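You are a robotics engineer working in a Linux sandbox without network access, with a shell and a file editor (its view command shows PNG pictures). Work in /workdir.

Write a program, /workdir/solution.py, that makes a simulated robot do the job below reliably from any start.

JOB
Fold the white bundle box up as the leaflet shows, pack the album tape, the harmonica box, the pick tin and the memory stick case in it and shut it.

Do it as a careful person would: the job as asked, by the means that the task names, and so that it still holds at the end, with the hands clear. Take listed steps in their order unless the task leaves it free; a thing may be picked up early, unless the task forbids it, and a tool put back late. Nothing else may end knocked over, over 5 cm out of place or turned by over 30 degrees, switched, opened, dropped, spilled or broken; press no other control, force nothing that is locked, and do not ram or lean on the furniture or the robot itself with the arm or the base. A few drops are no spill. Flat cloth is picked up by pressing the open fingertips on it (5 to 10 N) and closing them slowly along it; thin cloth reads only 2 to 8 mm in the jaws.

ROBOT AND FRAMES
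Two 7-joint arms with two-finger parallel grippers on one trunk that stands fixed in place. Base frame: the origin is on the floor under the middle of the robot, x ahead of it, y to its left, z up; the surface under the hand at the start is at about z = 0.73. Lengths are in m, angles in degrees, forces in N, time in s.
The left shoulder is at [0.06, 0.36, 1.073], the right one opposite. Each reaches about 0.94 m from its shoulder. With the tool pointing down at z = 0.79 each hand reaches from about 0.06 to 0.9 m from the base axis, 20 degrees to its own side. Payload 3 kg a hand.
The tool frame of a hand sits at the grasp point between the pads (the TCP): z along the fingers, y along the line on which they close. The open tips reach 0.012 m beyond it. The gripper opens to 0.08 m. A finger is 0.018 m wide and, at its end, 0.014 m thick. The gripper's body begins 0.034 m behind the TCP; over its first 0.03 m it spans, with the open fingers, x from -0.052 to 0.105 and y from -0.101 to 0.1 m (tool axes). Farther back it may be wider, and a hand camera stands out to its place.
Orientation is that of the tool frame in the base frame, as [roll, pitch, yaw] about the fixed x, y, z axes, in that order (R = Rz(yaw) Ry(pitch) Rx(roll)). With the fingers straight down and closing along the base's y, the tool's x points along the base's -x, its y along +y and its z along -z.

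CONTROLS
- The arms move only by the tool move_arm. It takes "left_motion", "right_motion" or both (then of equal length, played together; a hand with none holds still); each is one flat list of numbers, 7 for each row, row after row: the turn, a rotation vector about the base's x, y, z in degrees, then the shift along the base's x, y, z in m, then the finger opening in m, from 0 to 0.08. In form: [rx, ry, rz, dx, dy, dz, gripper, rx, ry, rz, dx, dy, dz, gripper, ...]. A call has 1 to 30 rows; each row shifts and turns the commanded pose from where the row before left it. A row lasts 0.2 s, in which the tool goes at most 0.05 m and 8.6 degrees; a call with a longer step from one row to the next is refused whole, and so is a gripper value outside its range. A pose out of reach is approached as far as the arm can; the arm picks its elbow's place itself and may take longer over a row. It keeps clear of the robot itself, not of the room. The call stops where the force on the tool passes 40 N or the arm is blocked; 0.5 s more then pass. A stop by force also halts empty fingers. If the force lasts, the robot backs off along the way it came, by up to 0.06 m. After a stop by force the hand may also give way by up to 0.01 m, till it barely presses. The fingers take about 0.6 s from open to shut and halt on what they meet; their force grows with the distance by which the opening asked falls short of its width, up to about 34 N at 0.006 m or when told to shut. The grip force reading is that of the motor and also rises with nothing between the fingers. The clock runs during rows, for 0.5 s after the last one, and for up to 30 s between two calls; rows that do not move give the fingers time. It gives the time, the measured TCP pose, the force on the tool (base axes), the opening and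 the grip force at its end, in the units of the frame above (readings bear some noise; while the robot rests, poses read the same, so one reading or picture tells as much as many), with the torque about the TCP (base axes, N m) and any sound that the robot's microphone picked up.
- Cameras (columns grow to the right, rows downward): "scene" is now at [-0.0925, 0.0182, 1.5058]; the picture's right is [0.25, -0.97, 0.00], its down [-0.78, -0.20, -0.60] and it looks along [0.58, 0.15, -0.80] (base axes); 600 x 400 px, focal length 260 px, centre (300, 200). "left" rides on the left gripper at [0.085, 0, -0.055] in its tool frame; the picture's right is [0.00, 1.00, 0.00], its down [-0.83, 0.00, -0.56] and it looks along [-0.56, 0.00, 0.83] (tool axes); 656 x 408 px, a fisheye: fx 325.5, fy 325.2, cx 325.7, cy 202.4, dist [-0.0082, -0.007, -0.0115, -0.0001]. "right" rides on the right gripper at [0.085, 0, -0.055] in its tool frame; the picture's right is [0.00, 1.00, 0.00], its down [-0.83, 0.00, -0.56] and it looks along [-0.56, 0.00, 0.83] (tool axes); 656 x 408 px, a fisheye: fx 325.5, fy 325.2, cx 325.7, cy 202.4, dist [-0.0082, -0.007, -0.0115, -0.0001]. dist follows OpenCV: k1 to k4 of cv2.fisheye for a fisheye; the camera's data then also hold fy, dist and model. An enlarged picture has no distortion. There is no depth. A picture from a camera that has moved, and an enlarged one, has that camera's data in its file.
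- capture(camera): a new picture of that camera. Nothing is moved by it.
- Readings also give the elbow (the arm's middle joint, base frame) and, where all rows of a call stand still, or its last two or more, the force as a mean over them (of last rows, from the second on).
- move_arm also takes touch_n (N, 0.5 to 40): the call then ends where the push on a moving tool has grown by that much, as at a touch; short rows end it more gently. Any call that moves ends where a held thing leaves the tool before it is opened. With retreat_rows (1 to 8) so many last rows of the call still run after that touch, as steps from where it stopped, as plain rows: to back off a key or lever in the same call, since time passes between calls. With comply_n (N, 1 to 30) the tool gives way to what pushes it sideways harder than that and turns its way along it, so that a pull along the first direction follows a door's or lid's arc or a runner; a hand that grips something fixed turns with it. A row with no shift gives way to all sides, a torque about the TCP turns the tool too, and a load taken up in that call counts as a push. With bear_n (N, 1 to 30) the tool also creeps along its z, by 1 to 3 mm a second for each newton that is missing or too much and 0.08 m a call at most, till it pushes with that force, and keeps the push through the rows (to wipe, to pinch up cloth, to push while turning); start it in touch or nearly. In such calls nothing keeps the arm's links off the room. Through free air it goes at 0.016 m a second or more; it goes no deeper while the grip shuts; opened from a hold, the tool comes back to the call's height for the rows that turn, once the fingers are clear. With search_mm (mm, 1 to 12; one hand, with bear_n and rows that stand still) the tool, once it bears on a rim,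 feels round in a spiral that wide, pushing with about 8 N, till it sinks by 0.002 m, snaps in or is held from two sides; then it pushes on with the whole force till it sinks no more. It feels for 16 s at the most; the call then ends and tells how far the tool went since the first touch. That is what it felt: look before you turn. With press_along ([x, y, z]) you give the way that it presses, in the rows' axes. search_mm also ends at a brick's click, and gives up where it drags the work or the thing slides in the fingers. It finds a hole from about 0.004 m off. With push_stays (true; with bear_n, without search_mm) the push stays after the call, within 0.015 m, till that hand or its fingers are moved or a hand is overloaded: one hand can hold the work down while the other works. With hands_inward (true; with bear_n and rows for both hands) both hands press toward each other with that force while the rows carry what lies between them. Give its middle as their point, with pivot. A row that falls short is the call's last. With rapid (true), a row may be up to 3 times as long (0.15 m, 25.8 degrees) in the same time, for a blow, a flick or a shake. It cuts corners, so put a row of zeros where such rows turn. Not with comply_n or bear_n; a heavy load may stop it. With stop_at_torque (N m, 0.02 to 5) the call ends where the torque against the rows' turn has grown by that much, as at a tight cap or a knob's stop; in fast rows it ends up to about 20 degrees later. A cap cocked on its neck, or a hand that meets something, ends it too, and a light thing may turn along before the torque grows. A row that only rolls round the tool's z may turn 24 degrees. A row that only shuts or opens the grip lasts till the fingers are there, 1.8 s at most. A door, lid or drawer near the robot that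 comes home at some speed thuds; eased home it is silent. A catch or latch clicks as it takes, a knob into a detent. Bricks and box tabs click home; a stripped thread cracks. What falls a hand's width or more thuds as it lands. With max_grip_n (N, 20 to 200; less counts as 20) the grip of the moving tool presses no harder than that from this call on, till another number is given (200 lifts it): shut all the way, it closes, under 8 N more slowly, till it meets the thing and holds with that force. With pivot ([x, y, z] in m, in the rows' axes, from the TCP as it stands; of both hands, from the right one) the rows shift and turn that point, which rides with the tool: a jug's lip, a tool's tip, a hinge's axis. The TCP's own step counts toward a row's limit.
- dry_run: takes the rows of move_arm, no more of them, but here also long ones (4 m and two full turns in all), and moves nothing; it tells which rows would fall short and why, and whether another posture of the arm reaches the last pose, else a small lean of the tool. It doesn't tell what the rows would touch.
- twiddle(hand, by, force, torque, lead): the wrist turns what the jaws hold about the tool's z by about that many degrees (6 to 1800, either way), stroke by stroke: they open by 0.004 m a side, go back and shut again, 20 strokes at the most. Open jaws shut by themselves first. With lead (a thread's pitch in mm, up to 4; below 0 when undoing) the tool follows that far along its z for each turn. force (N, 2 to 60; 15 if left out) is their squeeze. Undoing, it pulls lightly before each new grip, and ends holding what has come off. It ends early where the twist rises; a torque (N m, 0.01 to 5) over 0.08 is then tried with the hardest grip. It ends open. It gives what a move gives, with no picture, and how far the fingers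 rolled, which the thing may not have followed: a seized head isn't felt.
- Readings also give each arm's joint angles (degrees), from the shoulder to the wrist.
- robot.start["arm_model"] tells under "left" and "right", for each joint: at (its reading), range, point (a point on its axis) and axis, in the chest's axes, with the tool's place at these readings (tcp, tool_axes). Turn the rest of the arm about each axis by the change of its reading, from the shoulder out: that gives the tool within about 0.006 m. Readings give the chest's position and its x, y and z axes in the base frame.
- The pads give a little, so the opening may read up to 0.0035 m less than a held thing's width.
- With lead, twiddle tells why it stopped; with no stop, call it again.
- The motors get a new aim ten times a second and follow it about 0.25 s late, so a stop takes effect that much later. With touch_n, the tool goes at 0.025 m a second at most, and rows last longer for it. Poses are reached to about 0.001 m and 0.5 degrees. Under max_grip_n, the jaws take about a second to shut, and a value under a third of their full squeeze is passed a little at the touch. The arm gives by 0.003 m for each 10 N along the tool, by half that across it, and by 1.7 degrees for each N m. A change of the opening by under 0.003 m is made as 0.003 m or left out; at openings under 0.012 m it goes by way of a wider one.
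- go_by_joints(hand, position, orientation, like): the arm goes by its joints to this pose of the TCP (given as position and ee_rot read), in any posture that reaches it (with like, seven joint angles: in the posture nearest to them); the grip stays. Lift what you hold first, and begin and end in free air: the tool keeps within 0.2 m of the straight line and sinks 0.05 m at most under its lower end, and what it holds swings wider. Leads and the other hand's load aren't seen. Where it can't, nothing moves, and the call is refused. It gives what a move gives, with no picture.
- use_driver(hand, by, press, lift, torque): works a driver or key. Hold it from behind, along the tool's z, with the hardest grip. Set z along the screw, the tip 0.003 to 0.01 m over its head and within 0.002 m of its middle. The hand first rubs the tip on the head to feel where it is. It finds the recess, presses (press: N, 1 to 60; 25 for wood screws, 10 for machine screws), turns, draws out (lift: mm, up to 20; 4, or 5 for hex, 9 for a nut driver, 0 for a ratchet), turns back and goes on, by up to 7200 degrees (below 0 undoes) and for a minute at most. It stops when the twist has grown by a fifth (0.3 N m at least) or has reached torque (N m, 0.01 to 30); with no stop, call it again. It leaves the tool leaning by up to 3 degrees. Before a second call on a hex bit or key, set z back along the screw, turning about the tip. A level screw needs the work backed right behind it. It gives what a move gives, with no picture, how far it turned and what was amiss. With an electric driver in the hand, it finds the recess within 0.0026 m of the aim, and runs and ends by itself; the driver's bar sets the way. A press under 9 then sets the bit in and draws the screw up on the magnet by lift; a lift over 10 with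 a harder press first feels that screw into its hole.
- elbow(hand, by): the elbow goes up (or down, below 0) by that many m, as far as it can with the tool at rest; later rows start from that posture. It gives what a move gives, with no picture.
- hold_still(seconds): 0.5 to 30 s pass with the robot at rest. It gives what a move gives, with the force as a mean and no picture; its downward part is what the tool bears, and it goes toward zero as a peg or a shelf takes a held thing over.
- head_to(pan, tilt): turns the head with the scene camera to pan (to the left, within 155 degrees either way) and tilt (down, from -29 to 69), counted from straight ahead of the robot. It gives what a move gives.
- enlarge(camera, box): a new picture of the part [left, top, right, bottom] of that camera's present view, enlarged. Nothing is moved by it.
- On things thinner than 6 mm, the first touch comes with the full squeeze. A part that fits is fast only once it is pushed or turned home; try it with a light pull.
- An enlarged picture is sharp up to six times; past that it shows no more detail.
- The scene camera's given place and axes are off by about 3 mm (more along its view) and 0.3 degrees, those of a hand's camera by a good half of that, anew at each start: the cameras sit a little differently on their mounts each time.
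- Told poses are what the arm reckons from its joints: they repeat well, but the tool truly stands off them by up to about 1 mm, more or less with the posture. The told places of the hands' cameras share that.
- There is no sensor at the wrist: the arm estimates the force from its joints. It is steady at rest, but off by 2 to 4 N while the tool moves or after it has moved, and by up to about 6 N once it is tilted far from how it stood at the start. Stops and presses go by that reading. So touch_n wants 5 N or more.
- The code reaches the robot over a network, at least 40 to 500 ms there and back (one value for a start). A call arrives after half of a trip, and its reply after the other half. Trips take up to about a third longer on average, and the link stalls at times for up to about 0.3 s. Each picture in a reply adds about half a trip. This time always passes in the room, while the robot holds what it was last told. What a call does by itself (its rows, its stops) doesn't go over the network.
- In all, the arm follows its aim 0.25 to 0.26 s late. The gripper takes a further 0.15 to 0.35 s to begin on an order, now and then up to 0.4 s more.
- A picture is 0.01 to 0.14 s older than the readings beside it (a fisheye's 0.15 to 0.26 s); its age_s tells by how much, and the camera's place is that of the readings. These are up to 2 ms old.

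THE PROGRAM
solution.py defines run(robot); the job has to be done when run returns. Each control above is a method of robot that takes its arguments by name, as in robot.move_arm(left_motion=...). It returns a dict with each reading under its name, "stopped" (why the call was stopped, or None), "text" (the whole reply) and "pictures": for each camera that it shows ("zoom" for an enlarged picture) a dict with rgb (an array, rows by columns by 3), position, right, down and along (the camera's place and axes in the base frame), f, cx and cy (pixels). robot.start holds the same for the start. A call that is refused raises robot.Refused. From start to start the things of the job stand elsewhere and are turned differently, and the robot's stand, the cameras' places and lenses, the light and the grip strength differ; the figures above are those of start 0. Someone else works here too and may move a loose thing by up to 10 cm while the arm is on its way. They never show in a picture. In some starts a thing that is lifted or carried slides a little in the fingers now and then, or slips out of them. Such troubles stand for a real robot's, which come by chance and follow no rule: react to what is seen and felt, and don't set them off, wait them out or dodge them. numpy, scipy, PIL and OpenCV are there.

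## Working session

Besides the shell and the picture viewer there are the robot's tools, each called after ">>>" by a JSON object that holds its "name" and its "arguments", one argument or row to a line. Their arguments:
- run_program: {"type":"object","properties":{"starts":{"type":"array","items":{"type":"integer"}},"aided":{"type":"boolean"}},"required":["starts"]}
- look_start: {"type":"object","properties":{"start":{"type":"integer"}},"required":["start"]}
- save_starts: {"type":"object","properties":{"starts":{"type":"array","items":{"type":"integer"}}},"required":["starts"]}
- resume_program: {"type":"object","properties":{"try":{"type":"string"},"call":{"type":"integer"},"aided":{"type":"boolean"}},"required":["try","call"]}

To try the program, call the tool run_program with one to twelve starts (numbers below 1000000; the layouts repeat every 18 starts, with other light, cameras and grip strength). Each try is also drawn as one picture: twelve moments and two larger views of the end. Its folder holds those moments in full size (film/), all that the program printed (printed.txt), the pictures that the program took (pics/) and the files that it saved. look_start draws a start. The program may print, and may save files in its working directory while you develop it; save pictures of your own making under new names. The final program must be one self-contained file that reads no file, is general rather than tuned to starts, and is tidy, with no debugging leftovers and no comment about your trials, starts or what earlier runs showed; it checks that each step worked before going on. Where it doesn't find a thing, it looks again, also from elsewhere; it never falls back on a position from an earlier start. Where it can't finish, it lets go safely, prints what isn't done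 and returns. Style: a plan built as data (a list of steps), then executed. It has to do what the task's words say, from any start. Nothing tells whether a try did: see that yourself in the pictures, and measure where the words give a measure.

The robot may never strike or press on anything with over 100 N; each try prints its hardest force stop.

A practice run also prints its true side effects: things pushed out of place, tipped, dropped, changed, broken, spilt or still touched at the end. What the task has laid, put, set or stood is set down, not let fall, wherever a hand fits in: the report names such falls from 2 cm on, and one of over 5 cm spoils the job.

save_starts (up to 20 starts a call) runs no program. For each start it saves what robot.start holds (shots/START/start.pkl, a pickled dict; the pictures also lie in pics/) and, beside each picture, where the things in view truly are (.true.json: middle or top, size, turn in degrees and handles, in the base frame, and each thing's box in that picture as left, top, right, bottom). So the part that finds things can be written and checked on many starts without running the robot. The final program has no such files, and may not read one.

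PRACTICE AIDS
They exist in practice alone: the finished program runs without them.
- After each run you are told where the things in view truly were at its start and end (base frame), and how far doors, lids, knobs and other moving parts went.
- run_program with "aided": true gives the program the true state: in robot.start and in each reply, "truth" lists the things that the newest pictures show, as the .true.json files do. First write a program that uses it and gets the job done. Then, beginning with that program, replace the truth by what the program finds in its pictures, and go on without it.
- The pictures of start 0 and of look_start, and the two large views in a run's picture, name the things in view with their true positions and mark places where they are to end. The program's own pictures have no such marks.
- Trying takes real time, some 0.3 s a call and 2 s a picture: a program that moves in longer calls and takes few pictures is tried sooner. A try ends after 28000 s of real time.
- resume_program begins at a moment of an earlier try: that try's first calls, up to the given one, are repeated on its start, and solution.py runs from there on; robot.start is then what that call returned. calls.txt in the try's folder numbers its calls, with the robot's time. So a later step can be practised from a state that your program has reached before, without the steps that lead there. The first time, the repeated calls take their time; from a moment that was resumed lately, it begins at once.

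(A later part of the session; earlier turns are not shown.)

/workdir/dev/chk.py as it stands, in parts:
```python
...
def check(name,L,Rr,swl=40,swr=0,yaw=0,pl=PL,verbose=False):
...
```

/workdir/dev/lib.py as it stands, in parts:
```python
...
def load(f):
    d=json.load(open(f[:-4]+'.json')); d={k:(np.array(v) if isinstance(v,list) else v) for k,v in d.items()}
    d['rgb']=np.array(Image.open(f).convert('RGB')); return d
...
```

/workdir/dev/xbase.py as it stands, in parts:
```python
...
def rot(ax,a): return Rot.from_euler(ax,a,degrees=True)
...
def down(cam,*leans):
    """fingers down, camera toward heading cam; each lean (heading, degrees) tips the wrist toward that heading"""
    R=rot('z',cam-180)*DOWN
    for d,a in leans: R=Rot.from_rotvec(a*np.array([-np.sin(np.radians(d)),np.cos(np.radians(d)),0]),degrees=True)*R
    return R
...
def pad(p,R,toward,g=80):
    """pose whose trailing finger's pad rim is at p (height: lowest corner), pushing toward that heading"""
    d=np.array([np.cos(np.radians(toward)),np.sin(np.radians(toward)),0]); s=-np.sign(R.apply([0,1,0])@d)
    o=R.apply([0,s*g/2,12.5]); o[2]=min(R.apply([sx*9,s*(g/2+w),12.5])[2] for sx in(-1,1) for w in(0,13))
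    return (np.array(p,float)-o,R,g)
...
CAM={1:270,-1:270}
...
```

```bash
cd /workdir; cat dev/chk.py; cat dev/kin.py; cat dev/mk.sh; cat dev/sheet.py; cat dev/lib.py; cat dev/gaps.py
```

```text
import sys; sys.path.insert(0,'/workdir/dev')
from kin import *
from xbase import *
PL=[(425,275),(450,190),(490,80),(535,310),(560,255),(530,150)]
Q0={'left':[-70,40,80,140,-15,45,0],'right':[35,25,15,115,0,45,-40]}
def solve(h,pose,O,B,sw):
    p=O+B.apply(pose[0]); R=(B*pose[1]).as_matrix(); best=None
    for j in(0,-120,100):
        q,n=ik(h,p,R,Q0[h][:6]+[j],sw)
        if best is None or n<best[1]: best=(q,n)
        if n<.5: break
    return best
def check(name,L,Rr,swl=40,swr=0,yaw=0,pl=PL,verbose=False):
    out=[]
    for x,y in pl:
        O=np.array([x,y,730.]); B=rot('z',yaw)
        ql,nl=solve('left',L,O,B,swl); qr,nr=solve('right',Rr,O,B,swr)
        g=gap(spheres('left',ql,L[2]),spheres('right',qr,Rr[2]))
        m=[min(np.min(q-np.array(M[h]['range'])[:,0]),np.min(np.array(M[h]['range'])[:,1]-q)) for h,q in(('left',ql),('right',qr))]
        out.append(f"{g[0]}{':'+g[1]+'-'+g[2] if g[0]<30 else ''}"+(' L!' if nl>.5 else f' l{m[0]:.0f}' if m[0]<12 else '')+(' R!' if nr>.5 else f' r{m[1]:.0f}' if m[1]<12 or qr[3]<45 else ''))
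        if verbose: print(np.round(ql),np.round(qr))
    print(name.ljust(22),' | '.join(out))
import pickle,numpy as np
from scipy.spatial.transform import Rotation as Rot
M=pickle.load(open('/workdir/shots/0/start.pkl','rb'))['arm_model']
CH=np.array([0,0,1073.1])
def rod(a,t):
    K=np.array([[0,-a[2],a[1]],[a[2],0,-a[0]],[-a[1],a[0],0]]); return np.eye(3)+np.sin(t)*K+(1-np.cos(t))*K@K
PT={h:np.array(M[h]['point'])*1000+CH for h in M}; AX={h:np.array(M[h]['axis'])/np.linalg.norm(M[h]['axis'],axis=1)[:,None] for h in M}
def fk(h,q):
    R=np.eye(3); t=np.zeros(3); P=[];A=[]
    for i in range(7):
        P.append(R@PT[h][i]+t); A.append(R@AX[h][i])
        Q=rod(AX[h][i],np.radians(q[i]-M[h]['at'][i])); t=t+R@(PT[h][i]-Q@PT[h][i]); R=R@Q
    return np.array(P),np.array(A),R@(np.array(M[h]['tcp'])*1000+CH)+t,R@np.array(M[h]['tool_axes']).T
def swivel(h,q):
    P,A,p,R=fk(h,q); w=P[5]-P[0]; w/=np.linalg.norm(w); e=P[3]-P[0]; e-=w*(e@w); up=np.array([0,0,1.])-w*w[2]; up/=np.linalg.norm(up)
    return np.degrees(np.arctan2(e@np.cross(up,w),e@up))   # + = elbow to the left
def seg(a,b,r,n=None):
    n=n or max(2,int(np.linalg.norm(b-a)/20)+1); return np.c_[np.linspace(a,b,n),np.full(n,r)]
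def hand_spheres(p,R,g=40):
    T=lambda x,y,z: p+R@np.array([x,y,z],float)
    S={'body':np.vstack([seg(T(0,-82,-54),T(0,82,-54),20)]+[seg(T(x,-80,-80),T(x,80,-80),22) for x in(-9,9)]),
       'fingers':np.vstack([np.vstack([seg(T(0,s*(g/2+7),4),T(0,s*(g/2+7),-6),8.5),seg(T(0,s*(g/2+9),-10),T(0,s*(g/2+15),-30),11)]) for s in(-1,1)]),
       'cam':np.vstack([seg(T(85,0,-57),T(85,0,-60),25),seg(T(85,0,-80),T(40,0,-100),14)]),
       'box':seg(T(-36,-15,-62),T(-36,15,-62),17),
       'l7':seg(T(0,0,-130),T(0,0,-250),47),'grip':seg(T(30,0,-132),T(62,0,-132),26)}
    return S
def spheres(h,q,g=40,side=-1):
    P,A,p,R=fk(h,q); S=hand_spheres(p,R,g); w=P[5]; a=A[5]*side; f=A[4]; f=f*np.sign(f@(P[3]-w))
    S['l6']=seg(w,P[6],48)
    S['wrist']=seg(w-a*5,w+a*75,50)
    S['fore']=np.vstack([seg(w+f*200,w+f*384,58),seg(w+a*75,w+f*200+a*60,40)])
    S['elbow']=seg(P[3]-A[3]*60,P[3]+A[3]*60,62)
    S['upper']=seg(P[0],P[2],62)
    S['sh']=seg(P[0]-A[1]*60,P[0]+A[1]*60,66)
    S['base']=np.vstack([seg(P[0],P[0]-(0,0,200),66),seg(P[0]-(20,0,280),P[0]-(60,0,280),90)])
    return S
def gap(S,T):
    best=(1e9,)
    for a in S:
        for b in T:
            d=(np.linalg.norm(S[a][:,None,:3]-T[b][None,:,:3],axis=2)-S[a][:,None,3]-T[b][None,:,3]).min()
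            if d<best[0]: best=(round(d),a,b)
    return best
def ik(h,p,R,q0,sw=None,it=60):
    """nearest solution (least-norm steps); with sw the swivel is held"""
    q=np.array(q0,float); lo,hi=np.array(M[h]['range']).T
    for _ in range(it):
        P,A,t,Q=fk(h,q); e=np.r_[p-t,200*Rot.from_matrix(R@Q.T).as_rotvec()]
        J=np.vstack([np.cross(A,t-P).T,200*A.T])
        if sw is not None:
            s=swivel(h,q); J=np.vstack([J,[200*(swivel(h,q+np.eye(7)[i]*.01)-s)/.01 for i in range(7)]]); e=np.r_[e,200*np.radians(sw-s)]
        n=np.linalg.norm(e)
        if n<.05: break
        q=np.clip(q+np.degrees(J.T@np.linalg.solve(J@J.T+30*np.eye(len(e)),e*min(1,60/n))),lo,hi)
    return q,n
#!/bin/bash
cd /workdir; cat dev/xbase.py - > solution.py
cat >> solution.py <<'F'
run0=run
def run(robot):
    try: run0(robot)
    finally: pickle.dump(LOG,open('log.pkl','wb'))
F
import sys,glob
from PIL import Image,ImageDraw
# usage: sheet.py run cols [pattern] [scale] [first] [last]
run=sorted(glob.glob(f'/workdir/runs/*{sys.argv[1]}_*'))[-1] if sys.argv[1]!='last' else sorted(glob.glob('/workdir/runs/*'))[-1]
cols=int(sys.argv[2]); pat=sys.argv[3] if len(sys.argv)>3 else 'zoom'; sc=float(sys.argv[4]) if len(sys.argv)>4 else 1
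fs=[f for f in sorted(glob.glob(run+'/pics/*.png')) if any(p in f.split('/')[-1] for p in pat.split(',')) and '/000_' not in f]
if len(sys.argv)>5: fs=fs[int(sys.argv[5]):int(sys.argv[6]) if len(sys.argv)>6 else None]
if not fs: Image.new("RGB",(20,20)).save("/tmp/a.png"); sys.exit("no pictures")
w,h=int(600*sc),int(400*sc)
W=Image.new('RGB',(w*cols,h*(-(-len(fs)//cols))))
for i,f in enumerate(fs):
    im=Image.open(f).convert('RGB').resize((w,h),Image.LANCZOS); ImageDraw.Draw(im).text((3,3),f.split('/')[-1][:-4],fill=(255,255,0)); W.paste(im,((i%cols)*w,(i//cols)*h))
W.save('/tmp/a.png'); print(run,len(fs))
import json,numpy as np,cv2
from PIL import Image
def load(f):
    d=json.load(open(f[:-4]+'.json')); d={k:(np.array(v) if isinstance(v,list) else v) for k,v in d.items()}
    d['rgb']=np.array(Image.open(f).convert('RGB')); return d
def project(pic,P):
    Q=(np.asarray(P)-pic['position'])@np.array([pic['right'],pic['down'],pic['along']]).T
    x,y,z=Q[...,0],Q[...,1],Q[...,2]
    if pic.get('model')=='fisheye':
        r=np.hypot(x,y)+1e-12; t=np.arctan2(r,z); k=pic['dist']
        td=t*(1+k[0]*t**2+k[1]*t**4+k[2]*t**6+k[3]*t**8)
        return np.stack([pic['cx']+pic['f']*td*x/r,pic['cy']+pic['fy']*td*y/r],-1)
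    return np.stack([pic['cx']+pic['f']*x/z,pic['cy']+pic.get('fy',pic['f'])*y/z],-1)
import sys,glob; sys.path.insert(0,'/workdir/dev')
from kin import *
np.set_printoptions(precision=0,suppress=True,linewidth=200)
run=sorted(glob.glob('/workdir/runs/*'+(sys.argv[1]+'_*' if len(sys.argv)>1 else '')))[-1]; last=None
for r in pickle.load(open(run+'/log.pkl','rb')):
    ql,qr=np.array(r['left_joint angles']),np.array(r['right_joint angles'])
    g=gap(spheres('left',ql,r['left_opening']*1000),spheres('right',qr,r['right_opening']*1000))
    if g!=last and (g[0]<35 or last is None): print(r['t'],g,'sw',round(swivel('left',ql)),round(swivel('right',qr)),ql,qr)
    last=g
print('end',r['t'],'sw',round(swivel('left',ql)),round(swivel('right',qr)),ql,qr)
```

```bash
cd /workdir; ls runs/060_start13 runs/060_start13/pics runs/064_start13 pics; cat runs/064_start13/printed.txt | tail -30; tail -30 solution.py
```

```text
pics:

runs/060_start13:
calls.txt
film
film.png
log.pkl
pics
printed.txt
solution.py

runs/060_start13/pics:
214_zoom.json
214_zoom.png
222_right.json
222_right.png
223_scene.json
223_scene.png

runs/064_start13:
calls.txt
film
film.png
log.pkl
pics
printed.txt
solution.py
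up t 298.7 l p[111.8 207.8  15.5] f[ 9.9  2.1 16.1] g78.9 r p[-123.   212.9   16.1] f[-16.1   0.2  -0.4] g43.9  
     box [-2.8  1.   2. ] 19.0 0 ls=90 rs=89 rfe=90 lbe=86 rbe=86 lw=4 rw=5
up t 300.2 l p[111.9 207.8  15.5] f[10.1  2.1 16.1] g78.9 r p[-122.8  212.9   18.8] f[-15.8   0.3  -0.6] g43.9  
     box [-2.5  2.   2. ] 19.0 0 ls=90 rs=89 rfe=90 lbe=86 rbe=86 lw=7 rw=5
up t 301.6 l p[111.9 207.8  15.5] f[10.2  2.1 16. ] g78.9 r p[-122.8  212.9   18.8] f[-15.7   0.3  -0.7] g43.9  
     box [-2.5  2.   2. ] 19.0 0 ls=90 rs=89 rfe=90 lbe=86 rbe=86 lw=7 rw=5
up t 303.1 l p[112.  207.8  15.5] f[10.2  2.3 16. ] g78.9 r p[-122.7  212.9   18.8] f[-15.7   0.4  -0.7] g43.9  
     box [-2.5  2.   2. ] 19.0 0 ls=90 rs=89 rfe=90 lbe=86 rbe=86 lw=7 rw=5
t: 303.1
left_position: [0.5682, 0.4046, 0.7455]
left_ee_rot: [179.5, 0.1, 109.9]
left_force: [8.8, 5.6, 16.0]
left_moment: [-0.38, 0.72, 0.01]
left_opening: 0.0789
left_finger_force: 0.1
left_joint angles: [-44.2, 39.4, 32.9, 128.4, -52.1, 25.8, -38.7]
left_elbow: [0.273, 0.505, 1.273]
right_position: [0.3459, 0.3291, 0.7488]
right_ee_rot: [-176.8, -0.1, -70.1]
right_force: [-14.9, -5.0, -0.7]
right_moment: [-0.11, 0.23, -0.02]
right_opening: 0.0439
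right_finger_force: 7.7
right_joint angles: [54.8, 62.6, 18.2, 72.0, -25.3, 47.2, -29.4]
right_elbow: [0.221, -0.0858, 1.149]
right joints allow a turn about the tool's z of: [170.0, -190.0]
chest position: [-0.0005, -0.0003, 1.073]
chest axes: [[1.0, 0.0, 0.0005], [0.0, 1.0, 0.0003], [-0.0005, -0.0003, 1.0]]
head pan, tilt: [-0.5, 52.2]
stops so far: 1, the hardest at 42 N
        z*=L/51; c=L-np.sqrt(L**2-(z+1)**2); u+=c0-c-np.clip((n*k-N)/1.8,-3,3); c0=c
        N=go(u,z,v=2,hold=1); b.show(f'{u:.1f},{z:.1f}'); state(b,'',(me,))
    go(E-2.5,17*L/51,v=4); go(E+7.5,8,E+7.5,5,v=4); state(b,'rel',(me,))
def bite(b,h,head,cam,E,L,lat,g=42,t=4,lag=7.5,top=36):
    out=np.array([cd(head),sd(head),0]); R=down(cam,(head,t))
    P=lambda r,z: pad(out*r+np.array(lat)+(0,0,z),R,head+180,g)
    b.go(**{h:[P(E+13,25),P(E+13,4)]}); b.go(**{h:[P(E+12,-1.5),P(E-lag,-1.5)]},v=3,hold=1)
    d=b.pose(h)[0]-P(0,0)[0]; r=d@out; b.show(f'edge {r:.1f} z {d[2]:.1f}')
    H=r-L
    b.go(**{h:[P(H+L-lag,-1)]+[P(H+(L-lag)*cd(a)-2*sd(a),1+(L-lag*.7)*sd(a)+1.5*cd(a)) for a in np.linspace(0,top,5)[1:]]},v=2.5,hold=1); b.show('bit'); state(b,'',(h,))
    b.go(**{h:[P(H+L+2,L*.35),P(H+L+12,L*.35)]},v=6); state(b,'rel',(h,))
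def bite_pair(b,H,L,v,P=22,uh=68):
    for s in(1,-1):
        me,ot=HAND[s],HAND[-s]; R=down(CAM[-s],(90+90*s,-1))
        Hd=lambda z: (np.array([-s*uh,v,z])+R.apply([0,0,-12.5])-np.array([s*40,0,0]),R,80)
        b.go(**{ot:[Hd(30),Hd(10)],me:[pf(s,H+L+13,25,4,42,v)]}); b.go(**{ot:[Hd(3-P/2.4)]},v=4)
        bite(b,me,90-90*s,CAM[s],H+L,L,(0,v,0))
        b.go(**{ot:[Hd(30)]},v=12)
def run(robot):
    b=Bot(robot); home(b,534,171); b.B=rot('z',20); b.g={'left':80,'right':42}
    d=b.B.apply([1,0,0])
    rows=[0,0,0,0.0005*d[0],0.0005*d[1],0.0025,0.042]*8
    print(robot.dry_run(right_motion=rows)['text'][:600])
    for i in range(4):
        b.note(robot.move_arm(right_motion=rows[:14])); b.show('up'); state(b,'',('right',))
    print(b.r['text'])
run0=run
def run(robot):
    try: run0(robot)
    finally: pickle.dump(LOG,open('log.pkl','wb'))
```

View /workdir/start0/pics/000_scene.png

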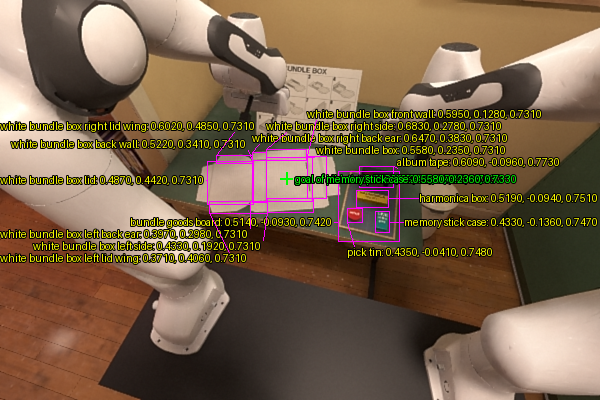

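```bash
cd /workdir; for r in 061 062 063; do echo == $r; cut -c1-170 runs/${r}_start13/printed.txt | head -40; sed -n '/^def run(robot)/,/^run0/p' runs/${r}_start13/solution.py; done
```

```text
== 061
[50.0, 43.0, 24.6, 91.3, -26.1, 48.9, 65.4]
clamp t 279.1 l p[150.9 199.9  13.2] f[15.2  1.6 -1.3] g30.1 r p[-149.7  201.    13.2] f[-9.8 -5.2 13.3] g30.4  
133.5,7.5 t 281.0 l p[148.8 200.5  22.3] f[16.5  2.4  0. ] g30.4 r p[-151.   202.1   13.2] f[-10.3  -2.9  13.4] g30.4  
     box [-2.5  2.   5. ] 21.0 2 ls=90 rs=89 lfe=90 lbe=86 rbe=86
130.2,12.5 t 282.9 l p[140.1 199.6  25.4] f[ 0.6  1.1 -0.9] g30.1 r p[-148.8  202.3   13.4] f[-6.2 -0.2 11.9] g30.4  
     box [-1.5  1.6  1. ] 21.0 0 ls=90 rs=89 lfe=90 lbe=86 rbe=86
117.4,17.5 t 285.6 l p[127.8 199.7  30.8] f[ 1.6 -0.3 -1.2] g30.1 r p[-148.7  202.3   13.4] f[-6.2 -0.5 12.2] g30.4  
     box [-1.5  1.6  2. ] 21.0 0 ls=90 rs=89 lfe=90 lbe=86 rbe=86
105.4,21.7 t 288.3 l p[115.8 199.3  34.8] f[ 1.5 -0.2 -0.5] g30.1 r p[-148.6  202.3   13.4] f[-5.6  0.  11.7] g30.4  
     box [-1.5  1.6  2. ] 20.0 0 ls=90 rs=89 lfe=90 lbe=86 rbe=86
    rel box [-5.   0.8  2. ] 21.0 0 ls=90 rs=89 lfe=90 lbe=86 rbe=86
clamp t 299.1 l p[152.7 200.3  12.5] f[9.2 1.  9.6] g29.9 r p[-145.7  200.1   13.5] f[-3.  -1.   5.7] g30.4  
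126.8,7.5 t 301.4 l p[152.7 200.3  12.5] f[8.9 1.  9.8] g29.9 r p[-135.6  200.3   20.6] f[ 0.2 -1.5 -0.2] g30.4  
     box [0.3 0.9 2. ] 20.0 0 ls=90 rs=89 lbe=86 rbe=86 iw=95
114.2,12.5 t 304.1 l p[152.7 200.3  12.5] f[8.9 1.  9.7] g29.9 r p[-122.9  200.    26.3] f[-0.6 -0.8 -0.6] g30.4  
     box [0.3 0.9 2. ] 20.0 0 ls=90 rs=89 lbe=86 rbe=86 iw=95
101.4,17.5 t 306.8 l p[152.7 200.3  12.5] f[8.8 1.1 9.7] g29.9 r p[-110.5  200.1   30.8] f[-0.2  0.1 -0.3] g30.4  
     box [0.3 0.9 2. ] 20.0 0 ls=90 rs=89 lbe=86 rbe=86 iw=95
88.6,21.7 t 309.5 l p[152.7 200.3  12.5] f[8.8 1.1 9.8] g29.9 r p[-97.3 199.6  34.9] f[-0.3  0.   1. ] g30.4  
     box [0.3 0.9 2. ] 20.0 0 ls=90 rs=89 lbe=86 rbe=86 iw=95
    rel box [0.3 0.9 2. ] 20.0 0 ls=90 rs=89 lbe=86 rbe=86 iw=95
def run(robot):
    b=Bot(robot); home(b,534,171); b.B=rot('z',20); b.g={'left':30,'right':30}
    V=200
    X=lambda s,u,z,t=4: xf(s,u,z,t,30,V)
    b.go(right=[X(-1,165,120)]); print(b.r['right_joint angles'])
    b.go(left=[X(1,155,20)],right=[X(-1,155,20)])
    crack(b,1,102,42.5,V,1,True); crack(b,-1,102,42.5,V,1,True)
    b.zoom((0,200,20),220)
run0=run
def run(robot):
    try: run0(robot)
    finally: pickle.dump(LOG,open('log.pkl','wb'))
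== 062
[-55.6, 30.0, 49.2, 124.0, -32.3, 43.0, -54.7] [51.6, 49.0, 22.4, 79.3, -22.3, 54.9, -30.2]
clamp t 282.4 l p[118.7 209.7  14.1] f[14.7  2.3 -1.1] g47.4 r p[-100.3  211.1   14. ] f[-7.  -2.5 11.4] g80.0  
135.8,7.5 t 284.4 l p[117.7 210.   23.2] f[14.6  0.4 -1.8] g47.6 r p[-100.6  211.5   14.3] f[-8.  -3.  12.6] g80.0  
     box [-1.9  0.7  4. ] 20.0 1 ls=90 rs=89 lbe=86 rbe=86 iw=95 rw=4
133.2,12.5 t 286.3 l p[116.2 210.   28.5] f[15.4  1.4 -2.1] g47.8 r p[-101.   212.    14.4] f[-8.7 -3.7 14.2] g80.0  
     box [-2.8  1.   5. ] 20.0 2 ls=90 rs=89 lbe=86 rbe=86 iw=95 lw=2 rw=9
130.2,17.5 t 288.1 l p[113.9 210.   33.8] f[18.   1.8 -1.3] g48.1 r p[-101.5  212.5   14.2] f[-10.1  -3.8  14.7] g80.0  
     box [-4.1  0.4  5. ] 20.0 2 ls=90 rs=89 lbe=86 rbe=86 iw=95 lw=2 rw=16
129.0,21.7 t 290.0 l p[111.1 210.4  38.3] f[13.8  0.7 -1.2] g47.6 r p[-101.3  212.7   13.9] f[-8.3 -1.8 12.7] g80.0  
     box [-5.   0.8  3. ] 20.0 1 ls=90 rs=89 lbe=86 rbe=86 iw=95 rw=28
    rel box [-5.4 -0.2  2. ] 21.0 0 ls=90 rs=89 lbe=86 rbe=86 iw=95 rw=9
clamp t 300.4 l p[103.6 209.7  14. ] f[ 7.3  1.  15.7] g80.0 r p[-116.2  210.4   15.3] f[-3.8 -0.5  3.1] g46.5  
133.6,7.5 t 302.4 l p[103.6 209.7  14. ] f[ 6.9  1.1 15.8] g80.0 r p[-110.7  209.9   22.9] f[-0.6 -0.4 -0.4] g46.0  
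     box [-1.3 -0.6  2. ] 20.0 0 ls=90 rs=89 lbe=86 rbe=86 rw=7
129.3,12.5 t 305.7 l p[103.6 209.7  14. ] f[ 6.8  1.  16.1] g80.0 r p[-107.9  210.    26.6] f[-3.2 -0.4  1. ] g46.0  
     box [-1.3 -0.6  2. ] 20.0 0 ls=90 rs=89 lbe=86 rbe=86 rw=7
124.3,17.5 t 307.8 l p[103.6 209.7  14. ] f[ 6.8  1.1 16.1] g80.0 r p[-107.8  209.9   26.6] f[-3.1 -0.5  1. ] g46.0  
     box [-1.3 -0.6  2. ] 20.0 0 ls=90 rs=89 lbe=86 rbe=86 rw=7
119.0,21.7 t 309.8 l p[103.6 209.7  14. ] f[ 6.6  1.1 16. ] g80.0 r p[-107.8  209.9   26.6] f[-3.2 -0.3  1.1] g46.0  
     box [-1.3 -0.6  2. ] 20.0 0 ls=90 rs=89 lbe=86 rbe=86 rw=7
    rel box [-0.3 -0.9  2. ] 20.0 0 ls=90 rs=89 lbe=86 rbe=86 rw=8
def run(robot):
    b=Bot(robot); home(b,534,171); b.B=rot('z',20); b.g={'left':30,'right':30}
    V=210
    b.go(left=[pf(1,175,120,3,46,V)]); b.go(right=[pf(-1,175,120,2,80,V)]); print(b.r['left_joint angles'],b.r['right_joint angles'])
    b.go(left=[pf(1,155,20,3,46,V)],right=[pf(-1,155,20,2,80,V)])
    crack(b,1,102,42.5,V,.85); crack(b,-1,102,42.5,V,.85)
    b.zoom((0,200,20),220)
run0=run
def run(robot):
    try: run0(robot)
    finally: pickle.dump(LOG,open('log.pkl','wb'))
== 063
edge 140.5 z -0.0 t 282.2 l p[120.4 210.   14.8] f[13.8  4.2 -2.3] g43.5 r p[-107.2  212.2   13.5] f[-6.1 -3.1 12.3] g79.4  
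bit t 286.1 l p[104.7 208.2  39.8] f[ 1.8  0.7 -0.6] g42.1 r p[-107.2  213.    13.8] f[-4.9 -0.2 11.1] g79.6  
     box [-5.6  2.1  2. ] 20.0 0 ls=90 rs=89 lbe=86 rbe=86 iw=95 rw=5
    rel box [-5.6  2.1  2. ] 20.0 0 ls=90 rs=89 lbe=86 rbe=86 iw=95 rw=5
edge 144.3 z -1.2 t 297.3 l p[110.9 208.   15.2] f[ 8.6  2.9 15.8] g79.1 r p[-124.2  213.1   13.6] f[-16.3  -0.8   3.9] g43.9  
SHORT right 24.2 stops so far: 1, the hardest at 42 N
bit t 301.1 l p[111.8 208.1  15.3] f[10.2  3.2 16.1] g78.9 r p[-123.   212.9   19.6] f[-15.2  -1.3  -1. ] g43.7  
     box [-2.8  1.   2. ] 19.0 0 ls=90 rs=89 lbe=86 rbe=86 lw=8 rw=5
    rel box [-2.8  1.   2. ] 19.0 0 ls=90 rs=89 lbe=86 rbe=86 lw=8 rw=5
SHORT right 23.9 stops so far: 1, the hardest at 42 N
     box [-1.5  1.6  2. ] 19.0 0 ls=90 rs=89 lbe=86 rbe=86 rw=5
sw t 309.2 l p[164.3 209.1  15.8] f[1.4 0.6 0.3] g30.1 r p[-165.7  210.6   15.5] f[-0.7  0.   1.4] g29.9  
     box [0. 0. 2.] 19.0 0 ls=90 rs=89 lbe=86 rbe=86 rw=5
sw t 314.0 l p[110.4 209.1  48.4] f[ 1.3  2.2 -0.6] g30.1 r p[-111.7  210.1   47.8] f[ 0.1 -1.   0.2] g29.9  
     box [0. 0. 2.] 19.0 0 ls=90 rs=89 lbe=86 rbe=86 wt=84 iw=95 rw=5
sw t 317.0 l p[ 92.3 209.4  26.4] f[ 1.8 -0.2 -0.5] g30.1 r p[-93.8 210.1  26. ] f[-1.6  0.6  1.3] g29.9  
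     box [0. 0. 2.] 19.0 0 ls=90 rs=89 lbe=86 rbe=86 wt=84 iw=95 rw=5
sw t 322.1 l p[ 92.4 209.3  18.3] f[ 2.1  0.8 -1.1] g30.1 r p[-93.5 210.3  17.7] f[-1.5 -1.1  2.3] g29.9  
     box [0. 0. 2.] 19.0 0 ls=90 rs=89 lbe=86 rbe=86 wt=84 iw=95 rw=5
sw t 325.5 l p[140.5 209.7  72.6] f[ 2.3  2.6 -0.2] g30.1 r p[-140.7  209.7   72.5] f[ 0.9 -0.3  0.5] g29.9  
     box [0. 0. 2.] 19.0 0 ls=90 rs=89 lbe=86 rbe=86 fw=90 wt=84 iw=95 rw=5
def run(robot):
    b=Bot(robot); home(b,534,171); b.B=rot('z',20); b.g={'left':30,'right':30}
    V=210
    b.go(left=[pf(1,175,120,3,46,V)]); b.go(right=[pf(-1,175,120,2,80,V)])
    bite_pair(b,102,42.5,V)
    X=lambda s,u,z,t=4: xf(s,u,z,t,30,V)
    b.go(left=[X(1,170,40)],right=[X(-1,170,40)]); state(b,'',('scene','left')); b.frame()
    def sw(P,**kw): b.go(left=[X(1,*p) for p in P],right=[X(-1,*p) for p in P],**kw); b.show('sw'); state(b,'',('left','right'))
    sw([(155,2)])
    sw([(*wsweep(th,N),4) for th,N in((25,12),(40,9),(55,7),(70,6),(90,5))],v=5)
    sw([(*wsweep(th,N),t) for th,N,t in((105,5,7),(120,5,10))]+[(81,22,13),(81,12,13)],v=5)
    sw([(81,4,13)],v=3,hold=15)
    sw([(82,20,13),(90,35,13),(110,45,8),(130,60,4)],v=10)
    b.zoom((0,200,20),220)
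run0=run
def run(robot):
    try: run0(robot)
    finally: pickle.dump(LOG,open('log.pkl','wb'))
```

View /workdir/runs/060_start13/pics/214_zoom.png

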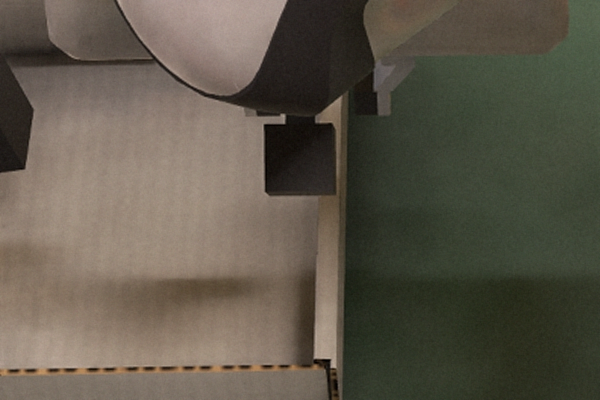

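```bash
cd /workdir; cat > /tmp/c.py <<'F'
from chk import *
def pf2(s,u,z,t,g,v,d): 
    R=rot('z',d)*down(CAM[s],(90-90*s,t)); return pad((s*u,v,z),R,90+90*s,g)
for yaw,pl in((20,[(575,195),(495,160),(620,135),(520,-30),(570,20)]),(45,[(600,195),(500,160),(640,135),(540,-10),(590,40)]),(70,[(600,230),(500,200),(640,175),(540,20),(590,70)])):
  for sw in(20,40):
    for d in(0,20,-20):
        check(f'y{yaw} sw{sw} d{d} far',pf2(1,130,22,3.5,46,210,d),pf2(-1,139,-7,1.5,80,210,d),sw,0,yaw,pl)
        check(f'y{yaw} sw{sw} d{d} near',pf2(1,139,-7,1.5,80,210,d),pf2(-1,130,22,3.5,46,210,d),sw,0,yaw,pl)
F
PYTHONPATH=dev python3 /tmp/c.py
```

```text
y20 sw20 d0 far        10:body-body r15 | 10:body-body | 10:body-body | 10:body-body | 10:body-body
y20 sw20 d0 near       9:fore-l7 | 10:body-body | 10:body-body | 10:body-body | 10:body-body
y20 sw20 d20 far       21:fore-l7 R! | 17:wrist-l7 | 15:fore-l7 | 29:wrist-l7 | 20:wrist-l7
y20 sw20 d20 near      6:fore-l7 | 19:wrist-l7 | 7:fore-l7 | 34 | 22:wrist-l7
y20 sw20 d-20 far      17:wrist-l7 | 22:wrist-l7 | 18:wrist-l7 | 41 | 28:wrist-l7
y20 sw20 d-20 near     15:wrist-l7 | 26:wrist-l7 | 16:wrist-l7 | 45 | 32
y20 sw40 d0 far        10:body-body r15 | 10:body-body | 10:body-body | 10:body-body | 10:body-body
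y20 sw40 d0 near       10:body-body | 10:body-body | 10:body-body | 10:body-body | 10:body-body
y20 sw40 d20 far       24:wrist-l7 R! | 26:wrist-l7 | 20:wrist-l7 | 45 | 35
y20 sw40 d20 near      18:wrist-l7 | 30 | 20:wrist-l7 | 44 | 35
y20 sw40 d-20 far      24:wrist-l7 | 35 | 26:wrist-l7 | 45 | 45
y20 sw40 d-20 near     24:wrist-l7 | 39 | 27:wrist-l7 | 45 | 45
y45 sw20 d0 far        10:body-body | 10:body-body | 10:body-body | 10:body-body | 10:body-body
y45 sw20 d0 near       10:body-body | 10:body-body | 10:body-body | 10:body-body | 10:body-body
y45 sw20 d20 far       34 | 45 | 39 | 45 | 45
y45 sw20 d20 near      38 | 45 | 40 | 45 | 45
y45 sw20 d-20 far      45 | 45 | 45 | 45 | 45
y45 sw20 d-20 near     45 | 45 | 45 | 45 | 45
y45 sw40 d0 far        10:body-body | 10:body-body | 10:body-body | 10:body-body | 10:body-body
y45 sw40 d0 near       10:body-body | 10:body-body | 10:body-body | 10:body-body | 10:body-body
y45 sw40 d20 far       45 | 45 | 45 | 45 | 45
y45 sw40 d20 near      45 | 45 | 45 | 45 | 45
y45 sw40 d-20 far      45 | 45 | 45 | 45 | 45
y45 sw40 d-20 near     45 | 45 | 45 | 45 | 45
y70 sw20 d0 far        10:body-body | 10:body-body l10 | 10:body-body | 10:body-body | 10:body-body
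y70 sw20 d0 near       10:body-body | 10:body-body | 10:body-body | 10:body-body | 10:body-body
y70 sw20 d20 far       45 | 45 l11 | 45 | 45 | 45
y70 sw20 d20 near      45 | 45 | 45 | 45 | 45
y70 sw20 d-20 far      45 | 45 l10 | 45 | 45 | 45
y70 sw20 d-20 near     45 | 45 | 45 | 45 | 45
y70 sw40 d0 far        10:body-body | 10:body-body l11 | 10:body-body | 10:body-body | 10:body-body
y70 sw40 d0 near       10:body-body | 10:body-body | 10:body-body | 10:body-body | 10:body-body
y70 sw40 d20 far       45 | 45 l11 | 45 | 45 | 45
y70 sw40 d20 near      45 | 45 | 45 | 45 | 45
y70 sw40 d-20 far      45 | 45 l10 | 45 | 45 | 45
y70 sw40 d-20 near     45 | 45 l12 | 45 | 45 | 45
```

```bash
cd /workdir; ls shots/13 shots/13/pics; python3 - <<'F'
import json
d=json.load(open('shots/13/pics/000_scene.true.json'))
for t in (d if isinstance(d,list) else d['things']): print(t)
F
cat dev/rect18.py
```

```text
shots/13:
pics
start.pkl

shots/13/pics:
000_left.json
000_left.png
000_left.true.json
000_right.json
000_right.png
000_right.true.json
000_scene.json
000_scene.png
000_scene.true.json
{'name': 'white bundle box', 'centre': [0.508, 0.153, 0.731], 'size': [0.213, 0.173, 0.003], 'yaw': 32.0, 'tilt': 0, 'foot_top_z': [0.73, 0.733], 'box': [231, 175, 293, 229]}
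{'name': 'album tape', 'centre': [0.606, -0.227, 0.773], 'size': [0.109, 0.069, 0.017], 'yaw': -92.0, 'tilt': 90, 'foot_top_z': [0.739, 0.808], 'box': [338, 167, 367, 182]}
{'name': 'white bundle box inside', 'top': [0.507, 0.154, 0.733], 'size': [0.186, 0.136], 'yaw': 32.0}
{'name': 'harmonica box', 'centre': [0.516, -0.224, 0.751], 'size': [0.108, 0.034, 0.024], 'yaw': -92.0, 'tilt': 0, 'foot_top_z': [0.739, 0.763], 'box': [340, 189, 368, 200]}
{'name': 'pick tin', 'centre': [0.432, -0.172, 0.748], 'size': [0.05, 0.05, 0.018], 'yaw': -92.0, 'tilt': 0, 'foot_top_z': [0.739, 0.757], 'box': [337, 206, 350, 219]}
{'name': 'memory stick case', 'centre': [0.43, -0.267, 0.747], 'size': [0.038, 0.07, 0.017], 'yaw': -92.0, 'tilt': 0, 'foot_top_z': [0.739, 0.756], 'box': [361, 204, 375, 221]}
{'name': 'white bundle box right side', 'centre': [0.621, 0.222, 0.731], 'moves': 'turns', 'axis': [0.53, -0.85, 0.0], 'pivot': [0.599, 0.209, 0.731], 'now': 0.0, 'shut_open': [90.0, 0.0], 'box': [227, 169, 267, 191]}
{'name': 'white bundle box right back ear', 'centre': [0.562, 0.317, 0.731], 'handles': [[0.546, 0.334, 0.731]], 'moves': 'turns', 'axis': [0.85, 0.53, 0.0], 'pivot': [0.577, 0.294, 0.731], 'now': 0.0, 'shut_open': [90.0, 0.0], 'box': [215, 184, 231, 196]}
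{'name': 'box leaflet', 'centre': [0.804, 0.138, 0.863], 'size': [0.42, 0.193, 0.265], 'yaw': -90.0, 'tilt': 0, 'foot_top_z': [0.73, 0.995], 'box': [217, 93, 315, 165]}
{'name': 'white bundle box right front ear', 'centre': [0.68, 0.127, 0.731], 'handles': [[0.688, 0.105, 0.731]], 'moves': 'turns', 'axis': [-0.85, -0.53, 0.0], 'pivot': [0.665, 0.152, 0.731], 'now': -0.0, 'shut_open': [90.0, 0.0], 'box': [262, 165, 278, 175]}
{'name': 'white bundle box back wall', 'centre': [0.449, 0.249, 0.731], 'moves': 'turns', 'axis': [0.85, 0.53, 0.0], 'pivot': [0.463, 0.227, 0.731], 'now': -0.0, 'shut_open': [90.0, 0.0], 'box': [219, 191, 253, 235]}
{'name': 'white bundle box front wall', 'centre': [0.567, 0.057, 0.731], 'moves': 'turns', 'axis': [-0.85, -0.53, 0.0], 'pivot': [0.554, 0.079, 0.731], 'now': -0.0, 'shut_open': [90.0, 0.0], 'box': [268, 171, 303, 208]}
{'name': 'white bundle box wall top', 'centre': [0.582, 0.033, 0.731], 'moves': 'turns', 'axis': [-0.85, -0.53, 0.0], 'pivot': [0.58, 0.036, 0.731], 'now': -0.0, 'shut_open': [90.0, 0.0], 'box': [278, 171, 304, 202]}
{'name': 'white bundle box right lid wing', 'centre': [0.495, 0.406, 0.731], 'handles': [[0.501, 0.424, 0.731]], 'moves': 'turns', 'axis': [0.53, -0.85, 0.0], 'pivot': [0.48, 0.393, 0.731], 'now': 0.0, 'shut_open': [90.0, 0.0], 'box': [181, 195, 218, 213]}
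{'name': 'bundle goods board', 'centre': [0.511, -0.224, 0.742], 'size': [0.19, 0.27, 0.025], 'yaw': -92.0, 'tilt': 0, 'foot_top_z': [0.73, 0.755], 'box': [328, 173, 383, 227]}
{'name': 'white bundle box inner wall', 'centre': [0.597, 0.009, 0.731], 'handles': [[0.606, -0.006, 0.731]], 'moves': 'turns', 'axis': [-0.85, -0.53, 0.0], 'pivot': [0.584, 0.03, 0.731], 'now': -0.0, 'shut_open': [90.0, 0.0], 'box': [279, 167, 314, 202]}
import sys; sys.path.insert(0,'dev')
from lib import *
from PIL import ImageDraw
W=Image.new('RGB',(1800,1680))
for i in range(18):
    p=load(f'shots/{i}/pics/000_scene.png')
    X,Y=np.meshgrid(0.85-np.arange(280)*0.0025,0.75-np.arange(500)*0.0025,indexing='ij')
    uv=project(p,np.stack([X,Y,np.full_like(X,0.73)],-1)).astype(np.float32)
    im=Image.fromarray(cv2.remap(p['rgb'],uv[...,0],uv[...,1],cv2.INTER_CUBIC)).resize((600,280),Image.LANCZOS) if 0 else Image.fromarray(cv2.remap(p['rgb'],uv[...,0],uv[...,1],cv2.INTER_CUBIC))
    d=ImageDraw.Draw(im)
    for x in (0.2,0.3,0.4,0.7,0.8): d.line([(0,(0.85-x)/0.0025),(500,(0.85-x)/0.0025)],fill=(255,255,0)); d.text((2,(0.85-x)/0.0025),str(x))
    for y in (0,0.3,0.6): d.line([((0.75-y)/0.0025,0),((0.75-y)/0.0025,280)],fill=(0,255,255))
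    d.text((470,3),str(i),fill=(255,0,0))
    W.paste(im,((i%3)*510,(i//3)*280))
W.crop((0,0,1530,1680)).save('/tmp/a.png')
```

```bash
cd /workdir; python3 dev/rect18.py; python3 - <<'F'
import json,numpy as np
for i in range(18):
    T={}
    for c in('scene','left','right'):
        for t in json.load(open(f'shots/{i}/pics/000_{c}.true.json')): T[t['name']]=t
    l=T.get('box leaflet'); b=T['white bundle box']; d=T['bundle goods board']
    print(i,'box',b['centre'][:2],b['yaw'],'leaf',l and (round(l['centre'][0]-.0965,3),l['centre'][1],l['yaw']),'board',d['centre'][:2],d['yaw'],[n for n in T if not n.startswith('white') and n not in('box leaflet','bundle goods board','album tape','harmonica box','pick tin','memory stick case')])
F
```

```text
Traceback (most recent call last):
  File "<stdin>", line 5, in <module>
TypeError: string indices must be integers, not 'str'
```

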